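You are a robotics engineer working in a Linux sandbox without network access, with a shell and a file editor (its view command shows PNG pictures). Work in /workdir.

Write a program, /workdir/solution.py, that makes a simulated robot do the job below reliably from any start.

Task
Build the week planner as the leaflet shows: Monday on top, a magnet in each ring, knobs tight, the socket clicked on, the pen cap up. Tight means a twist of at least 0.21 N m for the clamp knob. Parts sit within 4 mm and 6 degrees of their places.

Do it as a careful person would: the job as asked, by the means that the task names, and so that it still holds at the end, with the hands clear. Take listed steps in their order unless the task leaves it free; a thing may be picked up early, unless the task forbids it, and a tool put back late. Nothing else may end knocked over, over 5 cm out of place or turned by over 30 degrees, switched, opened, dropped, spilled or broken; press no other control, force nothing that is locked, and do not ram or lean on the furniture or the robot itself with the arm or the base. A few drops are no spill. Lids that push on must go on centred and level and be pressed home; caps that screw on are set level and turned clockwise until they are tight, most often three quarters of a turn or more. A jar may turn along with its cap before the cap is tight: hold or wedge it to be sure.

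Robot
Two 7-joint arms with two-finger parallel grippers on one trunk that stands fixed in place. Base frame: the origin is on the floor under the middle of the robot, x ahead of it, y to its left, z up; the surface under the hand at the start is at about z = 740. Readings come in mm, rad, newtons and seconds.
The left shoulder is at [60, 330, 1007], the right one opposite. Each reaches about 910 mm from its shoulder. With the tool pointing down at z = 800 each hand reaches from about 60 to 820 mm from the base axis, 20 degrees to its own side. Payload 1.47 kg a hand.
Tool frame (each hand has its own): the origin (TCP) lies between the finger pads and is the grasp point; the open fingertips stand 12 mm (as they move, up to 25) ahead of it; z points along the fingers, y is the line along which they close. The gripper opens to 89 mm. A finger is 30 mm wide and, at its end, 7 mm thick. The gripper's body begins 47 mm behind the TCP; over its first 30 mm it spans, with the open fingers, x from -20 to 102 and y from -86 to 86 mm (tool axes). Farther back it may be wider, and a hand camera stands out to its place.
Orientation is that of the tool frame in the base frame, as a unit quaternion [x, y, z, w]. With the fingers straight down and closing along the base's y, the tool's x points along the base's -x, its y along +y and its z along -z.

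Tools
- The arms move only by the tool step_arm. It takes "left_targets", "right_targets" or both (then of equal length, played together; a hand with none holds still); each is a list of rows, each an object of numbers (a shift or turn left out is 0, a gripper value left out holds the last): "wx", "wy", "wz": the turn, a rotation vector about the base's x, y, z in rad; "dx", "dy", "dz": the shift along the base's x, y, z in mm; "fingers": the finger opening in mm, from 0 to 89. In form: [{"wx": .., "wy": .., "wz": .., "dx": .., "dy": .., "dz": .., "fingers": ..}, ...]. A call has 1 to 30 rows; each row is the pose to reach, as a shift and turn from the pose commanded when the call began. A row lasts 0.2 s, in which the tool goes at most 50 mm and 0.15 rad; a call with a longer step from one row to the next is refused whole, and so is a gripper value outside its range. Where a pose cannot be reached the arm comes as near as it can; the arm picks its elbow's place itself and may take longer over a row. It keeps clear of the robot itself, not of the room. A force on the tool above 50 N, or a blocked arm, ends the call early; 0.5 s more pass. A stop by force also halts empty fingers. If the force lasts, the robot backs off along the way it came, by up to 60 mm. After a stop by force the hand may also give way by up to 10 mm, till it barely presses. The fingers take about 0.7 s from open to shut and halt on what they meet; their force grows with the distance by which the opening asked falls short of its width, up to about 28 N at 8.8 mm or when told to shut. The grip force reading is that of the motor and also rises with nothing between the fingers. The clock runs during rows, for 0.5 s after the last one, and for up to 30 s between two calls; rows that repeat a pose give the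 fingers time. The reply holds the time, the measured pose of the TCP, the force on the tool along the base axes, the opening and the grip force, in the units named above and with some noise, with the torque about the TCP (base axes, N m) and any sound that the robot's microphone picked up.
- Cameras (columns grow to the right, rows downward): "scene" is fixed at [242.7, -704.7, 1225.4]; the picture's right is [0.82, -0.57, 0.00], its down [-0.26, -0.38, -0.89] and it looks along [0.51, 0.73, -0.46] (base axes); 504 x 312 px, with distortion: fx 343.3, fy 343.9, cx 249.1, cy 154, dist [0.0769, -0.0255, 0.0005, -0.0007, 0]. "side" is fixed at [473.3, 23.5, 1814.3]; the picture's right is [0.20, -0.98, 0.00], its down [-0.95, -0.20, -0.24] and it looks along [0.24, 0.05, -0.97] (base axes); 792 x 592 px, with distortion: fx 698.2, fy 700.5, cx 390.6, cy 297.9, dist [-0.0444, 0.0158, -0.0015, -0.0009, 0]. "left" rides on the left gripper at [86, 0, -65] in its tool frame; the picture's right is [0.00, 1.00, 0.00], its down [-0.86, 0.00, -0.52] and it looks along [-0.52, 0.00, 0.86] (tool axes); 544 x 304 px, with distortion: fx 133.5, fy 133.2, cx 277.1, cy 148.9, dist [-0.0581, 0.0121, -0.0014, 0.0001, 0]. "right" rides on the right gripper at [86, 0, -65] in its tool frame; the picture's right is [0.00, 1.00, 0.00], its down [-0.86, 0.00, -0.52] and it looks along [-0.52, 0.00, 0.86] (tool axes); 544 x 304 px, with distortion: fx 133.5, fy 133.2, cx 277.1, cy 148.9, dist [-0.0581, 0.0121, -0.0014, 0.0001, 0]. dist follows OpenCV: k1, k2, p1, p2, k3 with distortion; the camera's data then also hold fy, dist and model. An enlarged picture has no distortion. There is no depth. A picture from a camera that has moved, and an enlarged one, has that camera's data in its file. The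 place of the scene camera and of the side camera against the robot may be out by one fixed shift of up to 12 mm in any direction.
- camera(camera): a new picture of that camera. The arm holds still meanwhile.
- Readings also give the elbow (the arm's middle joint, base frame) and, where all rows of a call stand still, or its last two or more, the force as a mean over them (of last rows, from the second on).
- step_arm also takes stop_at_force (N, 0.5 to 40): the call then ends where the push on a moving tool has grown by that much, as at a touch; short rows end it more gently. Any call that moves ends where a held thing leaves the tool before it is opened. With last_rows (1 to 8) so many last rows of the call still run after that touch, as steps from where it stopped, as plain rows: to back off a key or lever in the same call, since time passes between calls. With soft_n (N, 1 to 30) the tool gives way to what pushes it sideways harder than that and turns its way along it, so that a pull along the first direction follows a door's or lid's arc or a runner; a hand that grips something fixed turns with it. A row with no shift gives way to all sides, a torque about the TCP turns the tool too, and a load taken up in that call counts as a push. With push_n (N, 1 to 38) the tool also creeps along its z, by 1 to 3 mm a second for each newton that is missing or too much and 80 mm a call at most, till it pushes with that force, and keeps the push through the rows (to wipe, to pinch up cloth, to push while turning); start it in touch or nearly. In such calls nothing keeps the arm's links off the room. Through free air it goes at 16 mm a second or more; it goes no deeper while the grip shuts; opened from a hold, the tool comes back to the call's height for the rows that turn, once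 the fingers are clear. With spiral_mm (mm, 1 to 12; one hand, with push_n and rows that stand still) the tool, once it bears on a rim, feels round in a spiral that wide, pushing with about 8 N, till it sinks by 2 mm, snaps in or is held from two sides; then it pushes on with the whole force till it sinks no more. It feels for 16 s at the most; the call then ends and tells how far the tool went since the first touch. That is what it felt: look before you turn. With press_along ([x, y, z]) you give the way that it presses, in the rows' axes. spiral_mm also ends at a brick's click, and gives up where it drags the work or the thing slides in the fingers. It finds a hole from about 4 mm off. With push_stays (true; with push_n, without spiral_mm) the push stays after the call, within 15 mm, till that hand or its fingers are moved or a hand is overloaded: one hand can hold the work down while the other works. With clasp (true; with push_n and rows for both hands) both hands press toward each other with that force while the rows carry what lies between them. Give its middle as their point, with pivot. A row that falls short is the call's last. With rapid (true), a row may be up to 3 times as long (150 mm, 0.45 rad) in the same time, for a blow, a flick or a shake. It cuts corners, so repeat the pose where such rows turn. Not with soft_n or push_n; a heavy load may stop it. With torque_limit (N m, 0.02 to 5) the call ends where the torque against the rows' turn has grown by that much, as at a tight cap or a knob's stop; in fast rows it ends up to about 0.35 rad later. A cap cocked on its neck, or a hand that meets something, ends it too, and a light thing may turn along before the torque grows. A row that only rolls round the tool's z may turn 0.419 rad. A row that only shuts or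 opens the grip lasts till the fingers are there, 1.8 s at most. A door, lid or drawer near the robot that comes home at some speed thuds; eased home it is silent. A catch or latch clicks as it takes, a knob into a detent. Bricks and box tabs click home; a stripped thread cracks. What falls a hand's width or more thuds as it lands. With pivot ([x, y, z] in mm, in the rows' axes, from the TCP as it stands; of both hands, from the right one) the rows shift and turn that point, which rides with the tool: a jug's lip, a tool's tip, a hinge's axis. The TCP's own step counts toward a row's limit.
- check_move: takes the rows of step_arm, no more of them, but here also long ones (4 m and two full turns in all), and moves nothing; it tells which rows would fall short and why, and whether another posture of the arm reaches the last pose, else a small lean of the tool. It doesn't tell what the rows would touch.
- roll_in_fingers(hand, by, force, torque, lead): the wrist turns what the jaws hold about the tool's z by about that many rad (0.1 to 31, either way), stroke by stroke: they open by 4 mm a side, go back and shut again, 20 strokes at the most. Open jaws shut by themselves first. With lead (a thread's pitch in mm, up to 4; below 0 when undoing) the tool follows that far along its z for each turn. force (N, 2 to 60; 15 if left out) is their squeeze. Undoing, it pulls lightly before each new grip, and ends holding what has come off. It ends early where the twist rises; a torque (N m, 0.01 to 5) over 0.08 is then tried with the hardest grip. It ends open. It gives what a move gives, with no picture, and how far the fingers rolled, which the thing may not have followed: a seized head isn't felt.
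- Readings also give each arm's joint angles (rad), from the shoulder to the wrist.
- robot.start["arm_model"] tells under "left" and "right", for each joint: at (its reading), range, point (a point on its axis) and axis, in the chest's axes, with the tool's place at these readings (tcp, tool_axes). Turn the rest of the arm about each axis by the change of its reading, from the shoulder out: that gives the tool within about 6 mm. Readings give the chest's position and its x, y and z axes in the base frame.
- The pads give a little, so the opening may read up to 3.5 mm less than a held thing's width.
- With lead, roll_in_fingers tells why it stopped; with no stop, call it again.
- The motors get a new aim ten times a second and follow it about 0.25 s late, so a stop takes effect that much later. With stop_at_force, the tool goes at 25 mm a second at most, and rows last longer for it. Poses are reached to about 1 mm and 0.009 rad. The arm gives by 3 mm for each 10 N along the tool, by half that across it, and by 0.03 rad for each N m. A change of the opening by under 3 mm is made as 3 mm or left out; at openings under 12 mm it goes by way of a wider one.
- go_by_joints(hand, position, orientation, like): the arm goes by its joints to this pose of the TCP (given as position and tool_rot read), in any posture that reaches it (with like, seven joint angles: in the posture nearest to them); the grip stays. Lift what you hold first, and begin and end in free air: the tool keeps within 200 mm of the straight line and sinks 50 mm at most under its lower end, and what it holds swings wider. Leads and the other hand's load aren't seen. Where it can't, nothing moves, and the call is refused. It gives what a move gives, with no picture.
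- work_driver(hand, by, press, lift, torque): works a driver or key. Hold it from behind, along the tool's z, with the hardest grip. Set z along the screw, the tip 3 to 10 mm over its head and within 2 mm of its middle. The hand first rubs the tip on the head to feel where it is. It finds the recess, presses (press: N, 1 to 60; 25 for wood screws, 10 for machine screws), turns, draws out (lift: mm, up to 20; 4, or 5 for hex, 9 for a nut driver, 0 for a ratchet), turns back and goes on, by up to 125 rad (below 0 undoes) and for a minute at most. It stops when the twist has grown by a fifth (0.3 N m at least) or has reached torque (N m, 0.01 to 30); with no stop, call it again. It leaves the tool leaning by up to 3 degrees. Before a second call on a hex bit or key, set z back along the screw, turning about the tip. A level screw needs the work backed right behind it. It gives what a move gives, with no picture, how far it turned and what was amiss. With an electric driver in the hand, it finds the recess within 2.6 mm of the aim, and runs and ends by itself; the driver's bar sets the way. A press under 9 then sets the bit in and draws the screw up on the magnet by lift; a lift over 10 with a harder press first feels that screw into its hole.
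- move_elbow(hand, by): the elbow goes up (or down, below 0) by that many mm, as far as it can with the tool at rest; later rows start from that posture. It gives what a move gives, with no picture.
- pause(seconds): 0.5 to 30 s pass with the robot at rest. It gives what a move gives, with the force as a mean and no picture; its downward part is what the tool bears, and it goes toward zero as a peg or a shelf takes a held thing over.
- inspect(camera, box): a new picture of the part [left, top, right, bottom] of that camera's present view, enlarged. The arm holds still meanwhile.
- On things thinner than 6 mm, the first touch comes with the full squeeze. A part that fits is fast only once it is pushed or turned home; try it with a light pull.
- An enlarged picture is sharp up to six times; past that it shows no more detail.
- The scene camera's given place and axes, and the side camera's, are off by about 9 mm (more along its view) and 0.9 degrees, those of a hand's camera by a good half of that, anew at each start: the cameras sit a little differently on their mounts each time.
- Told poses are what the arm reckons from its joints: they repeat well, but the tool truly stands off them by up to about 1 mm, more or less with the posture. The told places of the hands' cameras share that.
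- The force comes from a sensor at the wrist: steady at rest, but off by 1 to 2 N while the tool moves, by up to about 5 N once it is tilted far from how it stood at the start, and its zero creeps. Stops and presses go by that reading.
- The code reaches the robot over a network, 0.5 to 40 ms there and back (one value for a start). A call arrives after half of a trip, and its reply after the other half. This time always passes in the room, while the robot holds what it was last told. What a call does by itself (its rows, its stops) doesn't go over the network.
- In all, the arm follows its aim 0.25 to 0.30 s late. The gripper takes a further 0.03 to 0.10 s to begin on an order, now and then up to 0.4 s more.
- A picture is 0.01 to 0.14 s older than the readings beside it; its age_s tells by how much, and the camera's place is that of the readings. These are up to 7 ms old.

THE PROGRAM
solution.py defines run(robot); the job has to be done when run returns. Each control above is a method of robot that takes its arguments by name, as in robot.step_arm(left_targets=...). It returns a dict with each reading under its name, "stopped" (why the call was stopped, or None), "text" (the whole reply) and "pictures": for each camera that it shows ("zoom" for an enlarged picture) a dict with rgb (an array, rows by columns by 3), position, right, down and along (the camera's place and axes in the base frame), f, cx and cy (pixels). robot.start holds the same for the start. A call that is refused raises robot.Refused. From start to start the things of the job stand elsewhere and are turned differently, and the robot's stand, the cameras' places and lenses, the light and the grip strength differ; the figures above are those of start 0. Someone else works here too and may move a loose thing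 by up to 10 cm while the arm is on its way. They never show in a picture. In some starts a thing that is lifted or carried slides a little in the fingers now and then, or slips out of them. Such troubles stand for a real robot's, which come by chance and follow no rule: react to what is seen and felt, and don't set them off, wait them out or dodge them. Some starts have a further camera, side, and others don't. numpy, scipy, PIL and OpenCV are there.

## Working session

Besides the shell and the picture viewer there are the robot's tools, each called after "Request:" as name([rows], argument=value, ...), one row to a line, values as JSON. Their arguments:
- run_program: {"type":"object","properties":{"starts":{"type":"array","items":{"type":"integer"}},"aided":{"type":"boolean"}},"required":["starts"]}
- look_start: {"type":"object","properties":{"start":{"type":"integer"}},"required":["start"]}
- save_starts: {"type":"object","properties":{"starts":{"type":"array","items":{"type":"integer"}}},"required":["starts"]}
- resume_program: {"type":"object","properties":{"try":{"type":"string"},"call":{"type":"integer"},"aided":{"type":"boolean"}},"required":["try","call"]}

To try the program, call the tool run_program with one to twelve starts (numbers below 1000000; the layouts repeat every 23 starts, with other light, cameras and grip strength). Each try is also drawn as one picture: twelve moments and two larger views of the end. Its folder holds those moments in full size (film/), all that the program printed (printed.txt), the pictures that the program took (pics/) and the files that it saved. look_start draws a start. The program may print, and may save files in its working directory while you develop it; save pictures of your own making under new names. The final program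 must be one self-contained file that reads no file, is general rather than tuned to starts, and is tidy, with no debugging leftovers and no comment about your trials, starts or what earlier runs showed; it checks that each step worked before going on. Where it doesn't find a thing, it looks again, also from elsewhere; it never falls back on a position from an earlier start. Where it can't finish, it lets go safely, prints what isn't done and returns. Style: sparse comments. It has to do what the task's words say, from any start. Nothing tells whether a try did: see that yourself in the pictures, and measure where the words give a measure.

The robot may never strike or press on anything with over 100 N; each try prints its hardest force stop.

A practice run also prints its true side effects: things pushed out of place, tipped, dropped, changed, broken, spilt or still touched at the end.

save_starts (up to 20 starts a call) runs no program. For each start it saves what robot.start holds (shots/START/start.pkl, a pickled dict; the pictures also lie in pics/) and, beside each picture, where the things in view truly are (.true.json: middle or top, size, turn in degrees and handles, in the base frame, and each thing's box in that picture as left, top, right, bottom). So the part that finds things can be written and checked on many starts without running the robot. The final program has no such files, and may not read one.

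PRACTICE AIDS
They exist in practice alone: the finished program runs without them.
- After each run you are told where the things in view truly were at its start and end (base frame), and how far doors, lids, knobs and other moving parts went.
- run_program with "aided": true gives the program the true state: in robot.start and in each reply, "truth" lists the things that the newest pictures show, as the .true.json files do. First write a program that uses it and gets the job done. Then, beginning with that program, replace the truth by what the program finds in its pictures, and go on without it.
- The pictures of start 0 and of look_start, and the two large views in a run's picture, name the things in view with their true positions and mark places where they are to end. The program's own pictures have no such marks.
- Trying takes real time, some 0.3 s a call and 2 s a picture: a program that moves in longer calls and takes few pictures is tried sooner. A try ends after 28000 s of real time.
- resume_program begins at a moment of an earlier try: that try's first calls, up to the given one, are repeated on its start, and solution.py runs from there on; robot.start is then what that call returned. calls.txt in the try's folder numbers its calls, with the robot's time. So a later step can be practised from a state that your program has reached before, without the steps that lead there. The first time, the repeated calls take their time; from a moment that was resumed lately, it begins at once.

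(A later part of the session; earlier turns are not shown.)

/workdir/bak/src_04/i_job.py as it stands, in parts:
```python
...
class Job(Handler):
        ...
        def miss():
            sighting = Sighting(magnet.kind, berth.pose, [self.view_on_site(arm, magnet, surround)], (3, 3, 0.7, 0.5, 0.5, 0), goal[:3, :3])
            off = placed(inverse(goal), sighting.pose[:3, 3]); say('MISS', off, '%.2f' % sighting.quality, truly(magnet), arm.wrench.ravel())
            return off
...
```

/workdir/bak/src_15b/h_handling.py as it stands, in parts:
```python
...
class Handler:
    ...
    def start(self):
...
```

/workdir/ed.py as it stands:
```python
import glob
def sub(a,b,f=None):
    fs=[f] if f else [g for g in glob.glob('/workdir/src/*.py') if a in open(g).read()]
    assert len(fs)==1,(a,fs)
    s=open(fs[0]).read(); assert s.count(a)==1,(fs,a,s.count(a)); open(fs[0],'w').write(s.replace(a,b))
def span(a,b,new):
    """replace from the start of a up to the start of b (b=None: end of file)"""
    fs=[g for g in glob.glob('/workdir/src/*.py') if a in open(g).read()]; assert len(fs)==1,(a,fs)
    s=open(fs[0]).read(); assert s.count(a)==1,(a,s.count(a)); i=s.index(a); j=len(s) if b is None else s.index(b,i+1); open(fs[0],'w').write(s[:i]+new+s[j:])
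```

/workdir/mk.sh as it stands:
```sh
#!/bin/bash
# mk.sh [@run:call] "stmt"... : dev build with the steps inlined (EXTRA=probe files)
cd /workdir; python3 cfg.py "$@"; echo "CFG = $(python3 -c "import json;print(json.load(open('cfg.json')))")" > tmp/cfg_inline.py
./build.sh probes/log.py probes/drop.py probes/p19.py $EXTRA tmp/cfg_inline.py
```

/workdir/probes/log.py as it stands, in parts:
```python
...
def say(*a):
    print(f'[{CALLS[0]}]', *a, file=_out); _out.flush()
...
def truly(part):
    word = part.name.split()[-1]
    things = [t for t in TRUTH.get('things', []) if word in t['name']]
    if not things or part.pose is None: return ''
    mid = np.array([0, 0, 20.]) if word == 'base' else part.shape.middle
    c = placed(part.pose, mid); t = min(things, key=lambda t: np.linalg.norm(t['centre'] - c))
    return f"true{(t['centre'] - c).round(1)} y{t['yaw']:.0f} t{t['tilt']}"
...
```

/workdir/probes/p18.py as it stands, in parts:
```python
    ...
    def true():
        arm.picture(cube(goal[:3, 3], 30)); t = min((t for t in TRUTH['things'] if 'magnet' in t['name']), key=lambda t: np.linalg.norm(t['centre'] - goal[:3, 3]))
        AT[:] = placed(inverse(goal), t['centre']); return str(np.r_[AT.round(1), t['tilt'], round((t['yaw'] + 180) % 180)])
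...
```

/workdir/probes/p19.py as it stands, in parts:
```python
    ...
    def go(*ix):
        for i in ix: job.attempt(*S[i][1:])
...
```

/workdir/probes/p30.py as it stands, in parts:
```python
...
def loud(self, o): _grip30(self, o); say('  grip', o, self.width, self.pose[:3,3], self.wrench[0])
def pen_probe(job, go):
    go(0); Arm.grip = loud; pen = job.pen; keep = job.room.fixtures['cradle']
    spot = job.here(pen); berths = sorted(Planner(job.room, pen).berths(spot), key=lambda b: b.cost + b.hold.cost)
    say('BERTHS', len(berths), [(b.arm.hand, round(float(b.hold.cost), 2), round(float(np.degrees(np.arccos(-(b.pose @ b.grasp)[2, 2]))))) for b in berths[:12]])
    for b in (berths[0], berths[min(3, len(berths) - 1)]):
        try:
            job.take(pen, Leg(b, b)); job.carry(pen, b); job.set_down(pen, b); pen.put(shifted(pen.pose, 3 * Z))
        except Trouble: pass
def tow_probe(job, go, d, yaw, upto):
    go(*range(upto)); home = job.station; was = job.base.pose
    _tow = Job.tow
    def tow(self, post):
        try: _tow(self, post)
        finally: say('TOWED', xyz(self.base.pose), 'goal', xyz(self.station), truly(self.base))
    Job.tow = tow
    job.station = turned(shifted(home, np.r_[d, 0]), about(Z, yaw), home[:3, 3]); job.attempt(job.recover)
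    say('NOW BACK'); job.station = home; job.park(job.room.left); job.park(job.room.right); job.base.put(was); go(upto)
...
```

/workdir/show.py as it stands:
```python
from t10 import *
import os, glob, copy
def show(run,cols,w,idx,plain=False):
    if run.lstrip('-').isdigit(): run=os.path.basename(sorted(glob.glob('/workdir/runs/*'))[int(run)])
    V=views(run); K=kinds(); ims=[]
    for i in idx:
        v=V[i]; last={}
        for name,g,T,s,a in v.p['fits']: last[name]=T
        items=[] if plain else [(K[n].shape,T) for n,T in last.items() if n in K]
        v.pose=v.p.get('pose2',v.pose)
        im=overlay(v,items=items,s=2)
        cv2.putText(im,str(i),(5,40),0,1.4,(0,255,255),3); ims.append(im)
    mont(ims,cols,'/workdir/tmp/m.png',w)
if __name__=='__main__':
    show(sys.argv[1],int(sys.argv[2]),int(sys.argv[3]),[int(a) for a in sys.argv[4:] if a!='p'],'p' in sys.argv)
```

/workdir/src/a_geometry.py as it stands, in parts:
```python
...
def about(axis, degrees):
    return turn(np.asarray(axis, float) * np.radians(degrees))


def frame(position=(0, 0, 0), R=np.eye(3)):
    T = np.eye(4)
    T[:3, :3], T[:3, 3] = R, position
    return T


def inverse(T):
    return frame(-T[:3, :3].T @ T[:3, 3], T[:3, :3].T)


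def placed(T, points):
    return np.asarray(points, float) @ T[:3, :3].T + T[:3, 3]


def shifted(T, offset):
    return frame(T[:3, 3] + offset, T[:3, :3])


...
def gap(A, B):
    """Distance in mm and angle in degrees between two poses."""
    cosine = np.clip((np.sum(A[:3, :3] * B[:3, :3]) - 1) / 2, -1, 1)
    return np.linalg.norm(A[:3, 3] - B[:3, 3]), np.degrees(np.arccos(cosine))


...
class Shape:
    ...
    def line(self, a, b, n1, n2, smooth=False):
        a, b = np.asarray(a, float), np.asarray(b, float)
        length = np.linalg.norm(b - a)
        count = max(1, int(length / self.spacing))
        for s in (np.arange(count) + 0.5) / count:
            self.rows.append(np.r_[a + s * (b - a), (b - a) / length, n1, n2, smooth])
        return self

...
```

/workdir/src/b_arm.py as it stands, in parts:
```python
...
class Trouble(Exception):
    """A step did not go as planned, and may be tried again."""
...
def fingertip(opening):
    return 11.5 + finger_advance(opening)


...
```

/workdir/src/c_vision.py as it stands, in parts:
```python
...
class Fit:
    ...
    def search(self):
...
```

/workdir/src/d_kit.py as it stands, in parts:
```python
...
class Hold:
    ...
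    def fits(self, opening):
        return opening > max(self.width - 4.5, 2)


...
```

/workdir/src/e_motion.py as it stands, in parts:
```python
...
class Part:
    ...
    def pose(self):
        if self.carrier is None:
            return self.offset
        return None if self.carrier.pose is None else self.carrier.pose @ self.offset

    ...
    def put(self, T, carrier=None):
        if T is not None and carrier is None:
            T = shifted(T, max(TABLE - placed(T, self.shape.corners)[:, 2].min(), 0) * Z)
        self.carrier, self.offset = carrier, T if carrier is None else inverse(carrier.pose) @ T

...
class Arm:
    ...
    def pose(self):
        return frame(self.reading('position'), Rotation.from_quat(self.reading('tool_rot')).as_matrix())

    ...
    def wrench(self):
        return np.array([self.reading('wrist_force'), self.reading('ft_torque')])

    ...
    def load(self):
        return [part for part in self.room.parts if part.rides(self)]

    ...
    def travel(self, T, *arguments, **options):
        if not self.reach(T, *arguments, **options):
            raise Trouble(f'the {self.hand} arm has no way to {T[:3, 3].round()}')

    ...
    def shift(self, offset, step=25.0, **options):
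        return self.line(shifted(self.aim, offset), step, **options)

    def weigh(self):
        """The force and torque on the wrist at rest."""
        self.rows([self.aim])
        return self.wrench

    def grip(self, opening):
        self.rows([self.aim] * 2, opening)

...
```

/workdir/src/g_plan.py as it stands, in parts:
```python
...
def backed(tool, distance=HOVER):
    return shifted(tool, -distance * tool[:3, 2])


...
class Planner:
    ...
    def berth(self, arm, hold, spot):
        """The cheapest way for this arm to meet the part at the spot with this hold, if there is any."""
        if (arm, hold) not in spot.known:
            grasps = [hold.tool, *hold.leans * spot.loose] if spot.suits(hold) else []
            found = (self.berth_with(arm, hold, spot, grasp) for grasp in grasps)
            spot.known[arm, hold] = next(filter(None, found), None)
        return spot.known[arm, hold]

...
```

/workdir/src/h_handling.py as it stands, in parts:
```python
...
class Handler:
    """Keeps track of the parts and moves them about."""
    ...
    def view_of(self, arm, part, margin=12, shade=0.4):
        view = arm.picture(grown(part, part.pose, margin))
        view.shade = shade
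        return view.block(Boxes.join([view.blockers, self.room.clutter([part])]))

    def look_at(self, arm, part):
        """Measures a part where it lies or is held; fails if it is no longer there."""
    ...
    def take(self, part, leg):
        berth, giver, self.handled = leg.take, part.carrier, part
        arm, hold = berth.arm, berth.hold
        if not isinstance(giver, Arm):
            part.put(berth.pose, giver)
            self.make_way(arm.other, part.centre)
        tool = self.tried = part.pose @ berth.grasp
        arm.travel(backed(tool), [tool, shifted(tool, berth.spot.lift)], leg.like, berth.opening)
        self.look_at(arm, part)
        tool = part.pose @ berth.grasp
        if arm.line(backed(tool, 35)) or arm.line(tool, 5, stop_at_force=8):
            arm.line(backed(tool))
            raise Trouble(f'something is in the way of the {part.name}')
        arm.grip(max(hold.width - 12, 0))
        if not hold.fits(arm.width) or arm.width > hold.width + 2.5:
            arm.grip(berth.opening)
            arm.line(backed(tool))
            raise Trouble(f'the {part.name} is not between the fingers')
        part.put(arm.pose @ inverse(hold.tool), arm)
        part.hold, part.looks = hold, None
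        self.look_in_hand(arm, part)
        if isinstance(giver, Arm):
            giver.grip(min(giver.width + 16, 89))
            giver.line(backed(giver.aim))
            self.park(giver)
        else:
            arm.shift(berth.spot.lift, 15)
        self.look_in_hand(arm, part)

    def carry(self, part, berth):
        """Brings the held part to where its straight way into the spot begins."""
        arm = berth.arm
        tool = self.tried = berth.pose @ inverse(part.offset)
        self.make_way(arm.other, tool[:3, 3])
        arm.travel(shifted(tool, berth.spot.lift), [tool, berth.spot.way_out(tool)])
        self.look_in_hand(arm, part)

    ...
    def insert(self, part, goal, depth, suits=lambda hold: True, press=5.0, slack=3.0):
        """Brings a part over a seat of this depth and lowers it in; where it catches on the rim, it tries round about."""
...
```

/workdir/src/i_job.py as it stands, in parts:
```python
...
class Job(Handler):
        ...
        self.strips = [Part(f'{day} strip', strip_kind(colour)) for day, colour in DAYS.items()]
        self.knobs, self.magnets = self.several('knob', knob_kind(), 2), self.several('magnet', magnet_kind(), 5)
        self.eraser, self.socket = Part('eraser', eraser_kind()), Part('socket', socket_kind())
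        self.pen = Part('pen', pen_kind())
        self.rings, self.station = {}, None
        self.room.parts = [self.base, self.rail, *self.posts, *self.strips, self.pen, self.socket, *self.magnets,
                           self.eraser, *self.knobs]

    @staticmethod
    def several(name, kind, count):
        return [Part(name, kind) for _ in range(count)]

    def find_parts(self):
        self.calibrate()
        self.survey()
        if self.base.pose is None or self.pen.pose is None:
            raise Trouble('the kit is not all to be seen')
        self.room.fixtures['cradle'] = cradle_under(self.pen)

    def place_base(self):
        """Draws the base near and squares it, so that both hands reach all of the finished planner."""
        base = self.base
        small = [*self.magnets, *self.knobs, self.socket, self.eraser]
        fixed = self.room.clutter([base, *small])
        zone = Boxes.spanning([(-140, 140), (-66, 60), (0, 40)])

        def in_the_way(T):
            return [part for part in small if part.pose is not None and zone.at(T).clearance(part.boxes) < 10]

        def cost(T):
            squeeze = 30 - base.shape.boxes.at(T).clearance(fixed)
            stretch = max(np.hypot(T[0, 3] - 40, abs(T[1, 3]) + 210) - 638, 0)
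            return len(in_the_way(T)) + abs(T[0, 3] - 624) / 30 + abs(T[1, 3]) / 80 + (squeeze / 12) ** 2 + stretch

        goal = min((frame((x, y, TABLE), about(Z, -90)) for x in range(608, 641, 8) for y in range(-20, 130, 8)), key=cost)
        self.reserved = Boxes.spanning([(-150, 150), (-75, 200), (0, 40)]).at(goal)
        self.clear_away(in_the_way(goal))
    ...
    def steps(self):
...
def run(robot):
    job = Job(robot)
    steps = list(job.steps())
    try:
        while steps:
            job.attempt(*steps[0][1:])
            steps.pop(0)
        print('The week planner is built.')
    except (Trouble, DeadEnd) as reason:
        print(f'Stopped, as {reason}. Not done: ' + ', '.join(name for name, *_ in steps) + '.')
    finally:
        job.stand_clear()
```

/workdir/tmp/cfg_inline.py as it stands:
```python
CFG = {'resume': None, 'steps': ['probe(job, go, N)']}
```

```bash
cd /workdir && cat runs/075_start13/printed.txt | cut -c1-200; python3 - <<'EOF'
import json,glob
for s in (0,12,13,14):
    f=glob.glob(f'/workdir/shots/{s}/pics/*scene.true.json') or glob.glob(f'/workdir/shots/{s}/*.true.json')
    t=json.load(open(f[0])); t=t['things'] if isinstance(t,dict) else t
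    print(s,[x for x in t if x['name'].endswith('pen')])
EOF
python3 show.py 076_start13 2 700 265 285 273 295
```

```text
Stopped, as the pen lies another way round. Not done: the pen, a last look at the magnets.
0 [{'name': 'planner pen', 'centre': [825.0, 320.0, 751.0], 'size': [16.0, 16.0, 134.0], 'yaw': -180.0, 'tilt': 90, 'foot_top_z': [743.0, 759.0], 'box': [207, 114, 228, 128]}]
12 [{'name': 'planner pen', 'centre': [825.0, 320.0, 751.0], 'size': [16.0, 16.0, 134.0], 'yaw': -180.0, 'tilt': 90, 'foot_top_z': [743.0, 759.0], 'box': [151, 192, 183, 234]}]
13 [{'name': 'planner pen', 'centre': [825.0, 320.0, 751.0], 'size': [16.0, 16.0, 134.0], 'yaw': -180.0, 'tilt': 90, 'foot_top_z': [743.0, 759.0], 'box': [233, 114, 251, 129]}]
14 [{'name': 'planner pen', 'centre': [825.0, 320.0, 751.0], 'size': [16.0, 16.0, 134.0], 'yaw': -180.0, 'tilt': 90, 'foot_top_z': [743.0, 759.0], 'box': [229, 101, 244, 117]}]
```

View /workdir/tmp/m.png

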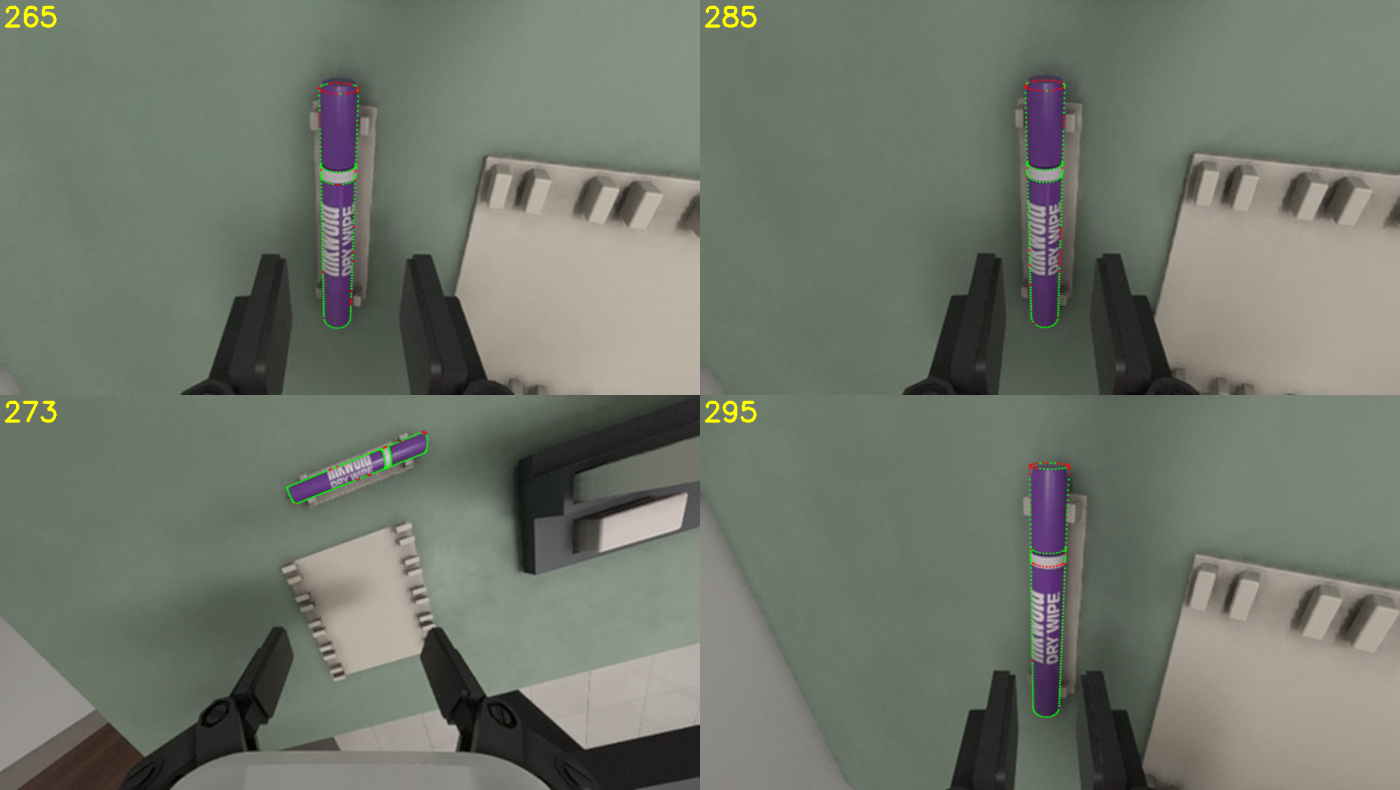

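```bash
cd /workdir && python3 - <<'EOF'
import re
s=open('probes/p30.py').read()
a=s.index('def pen_probe'); b=s.index('def tow_probe')
s=s[:a]+'''def pen_probe(job, go):
    go(0); Arm.grip = loud; pen = job.pen; arm = job.room.left
    R = np.c_[[0, -1, 0], np.cross(about(Y, -15) @ -Z, [0, -1, 0]), about(Y, -15) @ -Z]
    say('R', R[:, 2], pen.centre)
    def at(depth): return frame(pen.centre + R @ (0, 0, depth - fingertip(16)), R)
    arm.travel(backed(at(2.5)), [at(2.5)], opening=36); job.look_at(arm, pen); say('pen', pen.centre, truly(pen))
    for depth in (2.5, 4, 1, 5.5):
        arm.line(backed(at(depth), 35)); s = arm.line(at(depth), 5, stop_at_force=8)
        say('DEPTH', depth, s, 'aim', at(depth)[:3, 3], 'at', arm.pose[:3, 3], arm.weigh()[0])
        arm.grip(4); job.view_of(arm, pen); arm.grip(36)
    arm.grip(20); arm.shift(-10 * Z, 0.5, stop_at_force=3); say('TOUCH', arm.pose[:3, 3], arm.wrench[0], 'low', placed(arm.pose, np.array([(0, y, fingertip(20)) for y in (-13.5, 13.5)]))[:, 2])
    arm.grip(36); arm.line(backed(at(0)))
'''+s[b:]
open('probes/p30.py','w').write(s)
EOF
EXTRA=probes/p30.py ./mk.sh "probe(job, go, N)"
```

```text
2734 solution.py
```

Request:
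run_program(starts=[13,12,4005], aided=true)

```text
start 13: the program ran to its end; ended at 100 s after 66 calls; force stops 0; side effects: none; picture: runs/078_start13/film.png
truly, at the start (base frame, mm): planner base middle [715.0, 34.0, 760.0], turned -76.0 degrees; grooved post middle [727.0, -156.0, 751.0], turned -95.0 degrees; grooved post middle [692.0, -228.0, 751.0], turned -88.0 degrees; head rail middle [688.0, -289.0, 750.0], turned -2.0 degrees; day strip middle [716.0, 355.0, 759.0], turned -90.0 degrees; pin magnet middle [519.0, 143.0, 751.0], turned -88.0 degrees; day strip middle [544.0, 294.0, 755.0], turned -71.0 degrees; pin magnet middle [587.0, 122.0, 751.0], turned -93.0 degrees; day strip middle [752.0, 355.0, 759.0], turned -90.0 degrees; pin magnet middle [525.0, 41.0, 751.0], turned -88.0 degrees; day strip middle [640.0, 379.0, 759.0], turned -96.0 degrees; pin magnet middle [594.0, -75.0, 751.0], turned -88.0 degrees; day strip middle [680.0, 355.0, 759.0], turned -90.0 degrees; pin magnet middle [516.0, -2.0, 751.0], turned -117.0 degrees; planner pen middle [825.0, 320.0, 751.0], turned -180.0 degrees; mini eraser middle [823.0, -379.0, 753.0], turned 27.0 degrees
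truly, at the end (base frame, mm): planner base middle [715.0, 34.0, 760.0], turned -76.0 degrees; grooved post middle [727.0, -156.0, 751.0], turned -95.0 degrees; grooved post middle [692.0, -228.0, 751.0], turned -88.0 degrees; head rail middle [688.0, -289.0, 750.0], turned -2.0 degrees; day strip middle [716.0, 355.0, 759.0], turned -90.0 degrees; pin magnet middle [519.0, 143.0, 751.0], turned -88.0 degrees; day strip middle [544.0, 294.0, 755.0], turned -71.0 degrees; pin magnet middle [587.0, 122.0, 751.0], turned -93.0 degrees; day strip middle [752.0, 355.0, 759.0], turned -90.0 degrees; pin magnet middle [525.0, 41.0, 751.0], turned -88.0 degrees; day strip middle [640.0, 379.0, 759.0], turned -96.0 degrees; pin magnet middle [594.0, -75.0, 751.0], turned -88.0 degrees; day strip middle [680.0, 355.0, 759.0], turned -90.0 degrees; pin magnet middle [516.0, -2.0, 751.0], turned -117.0 degrees; planner pen middle [824.0, 319.0, 751.0], turned -180.0 degrees; mini eraser middle [823.0, -379.0, 753.0], turned 27.0 degrees

start 12: the program ran to its end; ended at 87 s after 66 calls; force stops 0; side effects: none; picture: runs/078_start12/film.png
truly, at the start (base frame, mm): planner base middle [715.0, 46.0, 760.0], turned -82.0 degrees; grooved post middle [751.0, -145.0, 751.0], turned -98.0 degrees; grooved post middle [706.0, -211.0, 751.0], turned -87.0 degrees; head rail middle [787.0, -288.0, 750.0], turned -1.0 degrees; day strip middle [729.0, 356.0, 759.0], turned -90.0 degrees; pin magnet middle [596.0, 77.0, 751.0], turned -79.0 degrees; day strip middle [578.0, 347.0, 743.0], turned -90.0 degrees; pin magnet middle [561.0, 170.0, 751.0], turned -83.0 degrees; day strip middle [774.0, 380.0, 755.0], turned -89.0 degrees; pin magnet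 middle [600.0, 124.0, 751.0], turned -77.0 degrees; day strip middle [541.0, 359.0, 755.0], turned -96.0 degrees; pin magnet middle [605.0, -17.0, 751.0], turned -118.0 degrees; day strip middle [627.0, 376.0, 759.0], turned -92.0 degrees; pin magnet middle [598.0, -134.0, 751.0], turned -67.0 degrees; planner pen middle [825.0, 320.0, 751.0], turned -180.0 degrees; mini eraser middle [820.0, -369.0, 753.0], turned -25.0 degrees
truly, at the end (base frame, mm): planner base middle [715.0, 46.0, 760.0], turned -82.0 degrees; grooved post middle [751.0, -145.0, 751.0], turned -98.0 degrees; grooved post middle [706.0, -211.0, 751.0], turned -87.0 degrees; head rail middle [787.0, -288.0, 750.0], turned -1.0 degrees; day strip middle [729.0, 356.0, 759.0], turned -90.0 degrees; pin magnet middle [596.0, 77.0, 751.0], turned -79.0 degrees; day strip middle [578.0, 347.0, 743.0], turned -90.0 degrees; pin magnet middle [561.0, 170.0, 751.0], turned -83.0 degrees; day strip middle [774.0, 380.0, 755.0], turned -89.0 degrees; pin magnet middle [600.0, 124.0, 751.0], turned -77.0 degrees; day strip middle [541.0, 359.0, 755.0], turned -96.0 degrees; pin magnet middle [605.0, -17.0, 751.0], turned -118.0 degrees; day strip middle [627.0, 376.0, 759.0], turned -92.0 degrees; pin magnet middle [598.0, -134.0, 751.0], turned -67.0 degrees; planner pen middle [824.0, 320.0, 751.0], turned 180.0 degrees; mini eraser middle [820.0, -369.0, 753.0], turned -25.0 degrees

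start 4005: the program ran to its end; ended at 441 s after 376 calls; force stops 0; side effects: none; picture: runs/078_start4005/film.png
truly, at the start (base frame, mm): planner base middle [717.0, 73.0, 760.0], turned -92.0 degrees; grooved post middle [635.0, -172.0, 751.0], turned -91.0 degrees; grooved post middle [637.0, -126.0, 751.0], turned -87.0 degrees; head rail middle [643.0, -276.0, 750.0], turned -4.0 degrees; day strip middle [716.0, 363.0, 759.0], turned -90.0 degrees; pin magnet middle [557.0, 162.0, 751.0], turned -54.0 degrees; day strip middle [569.0, 366.0, 755.0], turned -80.0 degrees; pin magnet middle [527.0, 92.0, 751.0], turned -57.0 degrees; day strip middle [785.0, 372.0, 743.0], turned -88.0 degrees; pin magnet middle [603.0, -2.0, 751.0], turned -85.0 degrees; day strip middle [635.0, 338.0, 759.0], turned -96.0 degrees; pin magnet middle [575.0, 111.0, 751.0], turned -97.0 degrees; day strip middle [680.0, 369.0, 759.0], turned -90.0 degrees; pin magnet middle [555.0, 38.0, 751.0], turned -87.0 degrees; planner pen middle [825.0, 320.0, 751.0], turned -180.0 degrees; mini eraser middle [882.0, -248.0, 753.0], turned 2.0 degrees
truly, at the end (base frame, mm): planner base middle [616.0, 51.0, 760.0], turned -90.0 degrees; grooved post middle [637.0, 166.0, 856.0], turned -90.0 degrees; grooved post middle [636.0, -64.0, 856.0], turned 90.0 degrees; head rail middle [643.0, -276.0, 750.0], turned -4.0 degrees; day strip middle [637.0, 51.0, 795.0], turned -90.0 degrees; pin magnet middle [524.0, 299.0, 752.0], turned -53.0 degrees; day strip middle [637.0, 50.0, 825.0], turned -90.0 degrees; pin magnet middle [527.0, 92.0, 751.0], turned -57.0 degrees; day strip middle [785.0, 372.0, 743.0], turned -88.0 degrees; pin magnet middle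 [563.0, -220.0, 752.0], turned -70.0 degrees; day strip middle [635.0, 338.0, 759.0], turned -96.0 degrees; pin magnet middle [524.0, 240.0, 752.0], turned -67.0 degrees; day strip middle [680.0, 369.0, 759.0], turned -90.0 degrees; pin magnet middle [743.0, -220.0, 752.0], turned -118.0 degrees; planner pen middle [825.0, 320.0, 751.0], turned -180.0 degrees; mini eraser middle [882.0, -248.0, 753.0], turned 2.0 degrees
```

```bash
cd /workdir && for s in 13 12; do echo == $s; tail -n +3 runs/078_start$s/dev.txt | cut -c1-170; done; grep -E "CRASH|TOWED|TROUBLE|BACK|found|STEP|EXAM" runs/078_start4005/dev.txt | cut -c1-420 | tail -22
```

```text
== 13
[32] R [ 0.26  0.   -0.97] [824.58 318.11 750.81]
[38]   see pen [14] q 0.45 s 0.45 n 197 mm 0.00 d [1.37 2.94 0.89] [ 0.05  0.   -1.17]
[38] pen [825.95 321.05 750.81] true[-1.  -1.1  0.2] y-180 t90
[41] DEPTH 2.5 None aim [820.27 321.05 772.01] at [820.4 321.3 772.8] [ 0.9 -0.3  1.4]
[42]   grip 4 22.4 [816.8 321.  771.9] [-7.9 -0.2  4.3]
[44]   grip 36 35.7 [817.  321.2 772.3] [ 0.4 -0.1  2.4]
[47] DEPTH 4 None aim [820.66 321.05 770.56] at [820.9 321.3 772.6] [-0.6 -0.2  3.1]
[48]   grip 4 22.4 [816.8 321.2 771.6] [-9.8  0.3  5.2]
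[50]   grip 36 35.7 [817.1 321.3 772.4] [ 0.4 -0.2  2.2]
[53] DEPTH 1 None aim [819.88 321.05 773.46] at [819.6 321.  773.1] [0.5 0.  0. ]
[54]   grip 4 22.0 [816.5 320.8 772.5] [-6.1  0.   1.8]
[56]   grip 36 36.4 [816.5 320.9 772.6] [ 0.3 -0.1  0.1]
[59] DEPTH 5.5 None aim [821.05 321.05 769.11] at [821.7 320.5 773. ] [-1.  -0.7  3.3]
[60]   grip 4 22.4 [816.9 320.6 771.7] [-14.6   0.2   7. ]
[62]   grip 36 35.7 [817.  320.7 772.4] [0.8 0.  1.1]
[63]   grip 20 22.4 [816.9 320.8 771.9] [ 0.7 -0.2  1.6]
[64] TOUCH [817.  320.8 772.1] [1.1 0.3 1. ] low [751.47 745.18]
[65]   grip 36 36.0 [817.  320.7 772.3] [ 0.1 -0.4  1.8]
== 12
[32] R [ 0.26  0.   -0.97] [827.26 320.11 750.73]
[38]   see pen [14] q 0.47 s 0.47 n 189 mm 0.00 d [-1.89  0.37 -0.6 ] [-0.02 -0.    0.14]
[38] pen [825.38 320.48 750.73] true[-0.4 -0.5  0.3] y-180 t90
[41] DEPTH 2.5 None aim [819.7  320.48 771.93] at [819.1 320.3 771.5] [0.  0.2 0.4]
[42]   grip 4 15.7 [819.3 320.3 771.8] [0.2 0.3 0.2]
[44]   grip 36 35.5 [819.3 320.3 771.8] [0.1 0.3 0.3]
[47] DEPTH 4 None aim [820.08 320.48 770.48] at [819.7 320.5 770.3] [0.2 0.  0.2]
[48]   grip 4 15.7 [819.7 320.4 770.9] [0.  0.2 1.1]
[50]   grip 36 35.5 [819.7 320.4 770.8] [-0.1  0.4  0.1]
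[53] DEPTH 1 None aim [819.31 320.48 773.38] at [819.6 320.7 773.1] [0.1 0.3 0.2]
[54]   grip 4 15.7 [819.6 320.8 773.4] [0.2 0.2 0.2]
[56]   grip 36 35.5 [819.6 320.8 773.4] [0.3 0.3 0. ]
[59] DEPTH 5.5 None aim [820.47 320.48 769.04] at [820.7 320.5 769.5] [0.2 0.3 0.6]
[60]   grip 4 22.4 [816.4 320.5 768.1] [-9.4  0.5  2.9]
[62]   grip 36 35.5 [816.5 320.5 768.8] [0.6 0.1 1. ]
[63]   grip 20 22.4 [816.5 320.6 768.4] [0.6 0.5 1.6]
[64] TOUCH [816.4 320.6 768.5] [1.  0.5 0.7] low [748.06 741.5 ]
[65]   grip 36 35.8 [816.4 320.4 768.9] [0.4 0.1 1.1]
[0] STEP 0 finding the parts t 0 real 1
[33] found 8 13 16.8 base [717  72 762]; head [ 643 -277  751]; post [ 634 -172  752]; post [ 637 -126  752]; Frid [714 364 758]; Thur [567 366 755]; Wedn [783 373 743]; Tues [634 338 759]; Mond [678 370 759]; pen [823 320 751]; sock [ 758 -362  764]; magn [603  -2 752]; magn [555  38 751]; magn [526  93 751]; magn [573 111 752]; magn [557 163 751]; eras [ 880 -249  754]; knob [ 597 -382  747]; knob [ 540 -342  747]
[33] STEP 1 placing the base t 29 real 39
[130] STEP 2 the right post t 152 real 138
[201] STEP 3 the left post t 238 real 222
[256] STEP 4 the Friday strip t 304 real 282
[317] STEP 5 the Thursday strip t 372 real 341
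[376] CRASH y: exec(line, dict(globals(), job=job, N=N, go=go, whole=whole, tolerant=tolerant, once=once)) | File "<string>", line 1, in <module> | File "solution.py", line 2732, in probe | if N == 4005: tow_probe(job, go, (80, 0), 0, 6) | File "solution.py", line 2729, in tow_probe | job.station = turned(shifted(home, np.r_[d, 0]), about(Z, yaw), home[:3, 3]); job.attempt(job.recover) | File "solution.py", line 2681
```

```bash
cd /workdir && for r in runs/0[67]*_start*; do a=$(grep -A1 -m1 "TAKE pen" $r/dev.txt 2>/dev/null| grep "see pen" | sed 's/.* d \[//; s/\].*//' | awk '{print $3}'); [ -n "$a" ] && echo -n "${r#runs/}:$a "; done; echo; for r in 076_start13 075_start13 075_start12 076_start4011 076_start5; do echo -n "$r lower z: "; grep "lower end" runs/$r/dev.txt | sed 's/.*lower end \[//' | awk '{printf "%s ",$3}'; echo; done; python3 - <<'EOF'
import pickle
for s in (12,13,14,5):
    d=pickle.load(open(f'/workdir/shots/{s}/start.pkl','rb')); print(s,d['chest position'],d['chest axes'])
EOF
```

```text
068_start7:0.24 069_start10:0.36 069_start20:0.18 070_start2007:0.09 070_start2012:-0.01 071_start2015:1.16 072_start3:-0.29 072_start7:0.53 073_start2010:-0.49 073_start2016:0.98 073_start2017:-0.73 073_start2019:0.3 074_start2003:0.02 074_start2022:-0.15 074_start8:-0.41 075_start0:-0.46 075_start1:0.23 075_start12:-0.78 075_start13:0.4 075_start2000:-0.6 075_start2005:0.6 075_start2018:-0.03 075_start2020:0.03 075_start3000:-0.26 075_start3010:-0.89 075_start3015:0.44 075_start5:-1.49 076_start1:0.04 076_start13:1.34 076_start4008:-0.68 076_start4010:0.01 076_start4011:-1.49 076_start4013:-1.04 076_start4016:-1.06 076_start4017:-0.09 076_start4018:0.24 076_start5:-1.12 
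076_start13 lower z: -0.3 0.3 -0.5 -0.7 -0.9 -0.8 -0.7 0.4 8.6 7.9 6.9 1.8 6.6 
075_start13 lower z: 0.3 0.1 -0.7 -1. -1. -0.9 -0.8 0.6 7.9 8.3 7.2 2. 7.1 
075_start12 lower z: 0.3 -1. -0.9 -1. -0.7 -0.4 -0.2 0.3 7.2 7.5 -0.2 5.3 0.7 
076_start4011 lower z: -2.7 -0.4 -0.7 -0.7 -0.8 -0.7 -0.5 1. 8.1 7.1 -0.1 5.1 1.1 
076_start5 lower z: 0.7 0.4 -0.9 -0.8 -0.6 -0.4 -0.6 0.5 8.3 7.9 -0.3 5.2 38.1 1.5 
12 [-0.1, -0.1, 1007.0] [[1.0, 0.0, 0.0], [0.0, 1.0, 0.0], [0.0, 0.0, 1.0]]
13 [-0.1, -0.0, 1007.1] [[1.0, 0.0, 0.0], [0.0, 1.0, 0.0], [0.0, 0.0, 1.0]]
14 [0.0, -0.2, 1007.0] [[1.0, 0.0, 0.0], [0.0, 1.0, 0.0], [0.0, 0.0, 1.0]]
5 [0.0, -0.0, 1007.1] [[1.0, 0.0, 0.0], [0.0, 1.0, 0.0], [0.0, 0.0, 1.0]]
```

```bash
cd /workdir && python3 - <<'EOF'
import re,glob,numpy as np
for r in sorted(glob.glob('runs/07[56]_start*')):
    L=[];R=[]
    for l in open(r+'/dev.txt'):
        m=re.search(r'site \d+ q ([\d.]+) n \d+ d \[(.*?)\].*eye \[(.*?)\]',l)
        if m and float(m[1])>0.6:
            d=np.array(m[2].split(),float); e=np.array(m[3].split(),float)
            (L if e[1]>120 else R if e[1]<-40 else []).append(d)
    print(r[5:], 'L',np.median(L,0).round(1),'R',np.median(R,0).round(1))
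EOF
grep CRASH runs/078_start4005/dev.txt | tail -c 300; grep -n "attempt" probes/p19.py probes/drop.py | cut -c1-200
```

```text
075_start0 L [-0.1  0.6 -1.2] R [-0.   1.9  0.4]
075_start1 L [ 0.2 -0.3 -0.9] R [ 0.2 -0.1  0.6]
075_start12 L [-0.2  0.  -0.7] R [-0.9 -0.6 -2.4]
075_start13 L [-0.9 -1.6 -2.1] R [ 0.7  0.2 -0.5]
075_start2000 L [-0.7 -1.3 -0.5] R [-0.5 -1.3 -0.4]
075_start2005 L [ 0.1  0.2 -0.6] R [ 0.2  0.5 -0.1]
075_start2018 L [ 0.2 -0.7 -1. ] R [-0.5 -0.3 -0.4]
075_start2020 L [-0.2  0.3 -0.7] R [ 0.4 -1.1 -1.8]
075_start3000 L [-0.1 -1.2 -1.1] R [-0.6  0.5 -0.4]
075_start3010 L [-0.4 -0.9 -0.1] R [ 0.   0.3 -0.7]
075_start3015 L [-0.4 -1.1 -0.3] R [-0.  -0.5  0.2]
075_start5 L [ 0.4 -0.4  1.4] R [0.6 0.7 0.5]
076_start1 L [ 0.8 -0.6 -0.7] R [0.3 0.3 0.1]
076_start13 L [-0.8 -1.2 -2.1] R [1.  0.7 0.2]
076_start4005 L [-0.6 -1.2 -1.1] R [ 0.7 -1.3 -0.5]
076_start4008 L [ 0.3 -0.6 -1.8] R [ 0.5 -0.8 -0.2]
076_start4009 L [ 0.7 -0.3 -0.3] R [-0.   0.6 -0.2]
076_start4010 L [-0.8  0.4  0.1] R [-0.3  0.7  0.4]
076_start4011 L [ 0.1 -0.8 -0.4] R [ 0.7 -0.  -0.1]
076_start4013 L [ 0.8 -0.1 -0.8] R [-0.4  0.6  0.1]
076_start4016 L [ 0.8 -0.5 -0.1] R [ 0.4 -0.5 -0.5]
076_start4017 L [ 0.1 -0.3  0.2] R [0.3 0.2 0. ]
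076_start4018 L [-0.  -0.6  0.4] R [ 0.2 -0.1  0.1]
076_start5 L [ 0.2 -1.5  1.8] R [ 0.1  0.  -0.7]
(job, go, (80, 0), 0, 6) | File "solution.py", line 2729, in tow_probe | job.station = turned(shifted(home, np.r_[d, 0]), about(Z, yaw), home[:3, 3]); job.attempt(job.recover) | File "solution.py", line 2681, in logged | i = next(i for i, s in enumerate(S) if s[1:] == (step, *a)) | StopIteration | 
probes/p19.py:57:    S = list(job.steps()); attempt = job.attempt
probes/p19.py:60:        say('STEP', i, S[i][0], 't', round(job.room.readings['t']), 'real', round(time.time() - T0)); attempt(step, *a); checkpoint(job, '')
probes/p19.py:61:    job.attempt = logged
probes/p19.py:63:        for i in ix: job.attempt(*S[i][1:])
```

```bash
cd /workdir && cat > tmp/e2.py <<'EOF'
from ed import *
sub("""        tool = part.pose @ berth.grasp
        if arm.line(backed(tool, 35)) or arm.line(tool, 5, stop_at_force=8):
            arm.line(backed(tool))
            raise Trouble(f'something is in the way of the {part.name}')
        arm.grip(max(hold.width - 12, 0))
        if not hold.fits(arm.width) or arm.width > hold.width + 2.5:
            arm.grip(berth.opening)
            arm.line(backed(tool))
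            raise Trouble(f'the {part.name} is not between the fingers')
        part.put(arm.pose @ inverse(hold.tool), arm)
""", """        misses = sum(gap(tool, T)[0] < 25 for T in self.room.setbacks)
        self.pinch(part, berth, backed(part.pose @ berth.grasp, -2 * (misses % 3 == 2)))
        part.put(arm.pose @ inverse(hold.tool), arm)
""")
sub("""    def carry(self, part, berth):
""", """    @staticmethod
    def pinch(part, berth, tool):
        \"\"\"Moves in and shuts the fingers on a part, a little higher each time that they catch on what is under it.\"\"\"
        arm, hold = berth.arm, berth.hold
        blocked = arm.line(backed(tool, 35)) or arm.line(tool, 5, stop_at_force=8) and gap(arm.pose, tool)[0] > 4
        for _ in range(0 if blocked else 4):
            arm.grip(max(hold.width - 12, 0))
            caught = arm.width > hold.width + 2.5
            if hold.fits(arm.width) and not caught:
                return
            arm.grip(berth.opening)
            if not caught:
                break
            tool = shifted(tool, 1.7 * Z)
            arm.line(backed(tool, 10))
            arm.line(tool, 5, stop_at_force=8)
        arm.line(backed(tool))
        raise Trouble(f'the fingers do not close on the {part.name}')

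    def carry(self, part, berth):
""")
sub("    except (Trouble, DeadEnd) as reason:\n        print(f'Stopped, as", "    except Exception as reason:\n        print(f'Stopped, as")
EOF
python3 -c "import sys; sys.path.insert(0,'.'); exec(open('tmp/e2.py').read())"; sed -n 50,80p probes/p19.py | cut -c1-200; grep -n "aim" src/*.py | grep -v "self.aim\b" | wc -l
```

```text
Job.click_socket = click
def crash(): say('CRASH', ' | '.join(l.strip() for l in traceback.format_exc().split('\n') if '~~' not in l and '^^' not in l)[-500:])
def main(robot):
    global Job
    cfg = CFG
    job = make_job(robot, cfg.get('resume')); N = int(os.getcwd().split('start')[-1])
    for line in [l for l in cfg['steps'] if 'stray(' in l]: exec(line, dict(globals(), job=job, N=N)); cfg['steps'].remove(line)
    S = list(job.steps()); attempt = job.attempt
    def logged(step, *a):
        i = next(i for i, s in enumerate(S) if s[1:] == (step, *a))
        say('STEP', i, S[i][0], 't', round(job.room.readings['t']), 'real', round(time.time() - T0)); attempt(step, *a); checkpoint(job, '')
    job.attempt = logged
    def go(*ix):
        for i in ix: job.attempt(*S[i][1:])
    def whole(first=0):
        global Job
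        real, Job, job.steps = Job, lambda robot: job, lambda: S[first:]
        try: src_run(robot)
        finally: Job = real
        say('END t', round(job.room.readings['t']), 'real', round(time.time() - T0))
    def once(*ix):
        for i in ix:
            try: S[i][1](*S[i][2:])
            except (Trouble, DeadEnd): [job.free_hand(a) for a in job.room.arms]
    def tolerant(first=0):
        for i in range(first, len(S)):
            try: go(i)
            except (Trouble, DeadEnd) as e:
                say('FAILED', i, e); print('FAILED', i, e)
                if i < 10: break
                job.recover()
23
```

```bash
cd /workdir
awk 'length>120{n[FILENAME]++} END{for(f in n) print f,n[f]}' src/*.py | sort; awk 'length>120{print FILENAME":"FNR": "$0}' src/*.py | sed 's/^src\///'
```

```text
src/c_vision.py 1
src/d_kit.py 6
src/e_motion.py 8
src/f_survey.py 3
src/g_plan.py 2
src/h_handling.py 13
src/i_job.py 5
c_vision.py:9:     'navy': (220, 20, 0.19, 0.8, 0.12, 1.1), 'purple': (274, 18, 0.35, 2, 0.35, 3), 'pink': (341, 14, 0.18, 0.55, 0.6, 3),
d_kit.py:60:         """Adds a patch that tells lookalike poses apart: a colour, print, a deep hole or one darker than what is above it."""
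d_kit.py:85:         reach = np.r_[12 + 40 * self.long, 0.15 + self.long] if np.ptp(cloud @ self.long) > 100 else np.repeat([14, 1.2], 3)
d_kit.py:109:             if seen.mean() > 0.7 and (normal is None or sight @ T[:3, :3] @ normal > (0.85 if look == 'deep' else 0.45)):
d_kit.py:158:     plate += [[x, (front, back), (1.9, z)] for x, z in (((-135, left), 16), ((left, right), POCKET_FLOOR), ((right, 135), 16))]
d_kit.py:224:     kind.pinch(Y, 16, [(0, 0, 20.5)], -Z, 75, (2,), 2.5, corner=11).pinch(Y, 22, [(0, 0, 2)], Z, 75, (3,), 2.5, corner=9)
d_kit.py:243:     return kind.pinch(Y, 26, [(0, 0, 24)], X, 60, (4,), 2.5, corner=8).pinch(Z, 48, [(0, 0, 24)], X, 0, (5,), 3.0, corner=7)
e_motion.py:53:         return min(np.abs(placed(self.pose, points) - placed(T @ spin, points)).max() for spin in self.kind.spins) < slack
e_motion.py:192:             harm = np.exp((TABLE_EDGE - x) / scatter) + (not rolls) * np.exp((x - OUT_OF_REACH) / scatter) + (z - TABLE) / 600
e_motion.py:193:             return harm.mean(1) @ np.maximum(np.linalg.norm(steps[:, :3], axis=1) / PACE[0], steps[:, 3] * twist / PACE[1])
e_motion.py:197:             track = np.vstack([np.linspace(a, b, 2 + int(np.linalg.norm((b - a) * paces))) for a, b in zip(track, track[1:])])
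e_motion.py:268:             safe = (self.chain.agility(trail) > 0.07) & (self.chain.margins(trail) > 0) & (self.link_room(trail, obstacles) > 5)
e_motion.py:328:             pixels = flat * (1 + lens['dist'][0] * r2 + lens['dist'][1] * r2 ** 2) * lens['f'] + [lens['cx'], lens['cy']]
e_motion.py:334:         return View(picture, camera, self.white).block(Boxes.join([gripper_boxes(self.width).at(self.pose), self.other.body()]))
e_motion.py:355:         return np.mean(within & ~Boxes.join([screens, gripper_boxes(89).at(T).only(np.arange(13))]).hide(points, camera[:3, 3], 0))
f_survey.py:18:             weight = sample(mask, pixels) * view.inside(pixels) * view.f ** 2 * (sight[..., 2] / np.sum(sight ** 2, 2)) ** 4
f_survey.py:62:         limits = [[(-a, a), span, (0, top)] for span, top in (((-b, b), RACK_FLOOR), ((-b, 20 - b), 14), ((b - 20, b), 14))]
f_survey.py:89:             cv2.ellipse(best, (int(j), int(i)), (int(width / 2 + 4), int(length / 2)), -float(yaws[i, j]), 0, 360, 0, -1)
g_plan.py:114:         choices = [[(b.hold, b.arm) for b in sorted(self.berths(spot), key=lambda b: b.hold.cost)] for spot in (start, end)]
g_plan.py:130:             hands = [Boxes.join(gripper_boxes(c.hold.width + 20).at(backed(c.hold.tool, s)) for s in (0, HOVER)) for c in (a, b)]
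h_handling.py:6: SPARE_STATIONS = (('left', 520, 560), ('right', 520, -540), ('left', 520, 150), ('right', 690, -380), ('right', 520, -140))
h_handling.py:11: RELAY_POINTS = ((640, -220), (600, 0), (540, 0), (540, -200), (540, 200), (620, -480), (620, 520), (480, -330), (480, 330))
h_handling.py:126:                 views.append(self.view_of(arm, part, 80 if kind.slender else 35, shade=0.9 if kind.colour == 'light' else 0.4))
h_handling.py:154:         if not arm.load and (arm.body().distances(point[None]).min() < distance - 120 or arm.pose[1, 3] * arm.side < 200):
h_handling.py:225:         loose = self.room.boxes([other for other in self.room.parts if other is base or other.rides(base) and other is not part])
h_handling.py:226:         fit = Fit([(built.done(), view.block(Boxes.join([hands, loose])))], base.pose, (2, 2, 2, 0.3, 0.3, 0.4), pivot=points.mean(0))
h_handling.py:236:         drift = shifted(turned(np.eye(4), about(Z, heading(drift[:3, 0])), centre), flattened(placed(drift, centre) - centre, Z))
h_handling.py:242:         """Measures how a held part stands to the rim of its seat; the fingers hide so much of a short one that it takes both cameras."""
h_handling.py:402:         """Brings a part over a seat of this depth and lowers it in; where it catches on the rim, it tries round about."""
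h_handling.py:424:         """Moves a held part to its seat in small steps, giving way sideways, till it bears; tells what is left to go."""
h_handling.py:488:             if (R[0, 2] > -0.2 and all(hand.at(T).clearance(obstacles) > 2 for T in [tool, *between(tool, poses[2], 25)])
h_handling.py:505:             arm.travel(shifted(tool, 50 * Z), [tool, shifted(tool, shift), shifted(tool, shift + 50 * Z)], opening=opening)
h_handling.py:561:                     yield Spot([shifted(T, rise * Z) @ spin for spin in part.kind.spins], (30 if part.kind.round else 45) * Z)
i_job.py:50:         goal = min((frame((x, y, TABLE), about(Z, -90)) for x in range(608, 641, 8) for y in range(-20, 130, 8)), key=cost)
i_job.py:56:             way = max(ways, key=lambda way: min(base.boxes.at(frame(s * way)).clearance(fixed, 20) for s in (0.3, 0.6, 1)))
i_job.py:105:             room = min(hand.at(start).clearance(self.room.obstacles()), *(hand.at(T).clearance(obstacles) for T in poses))
i_job.py:250:         """Brings a magnet to a strip, in a fresh grip each time, till it clings; failing that, it is just pressed on."""
i_job.py:267:         """Sets a held magnet against its strip and lifts it a little; gives the force at rest and the weight then borne."""
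```

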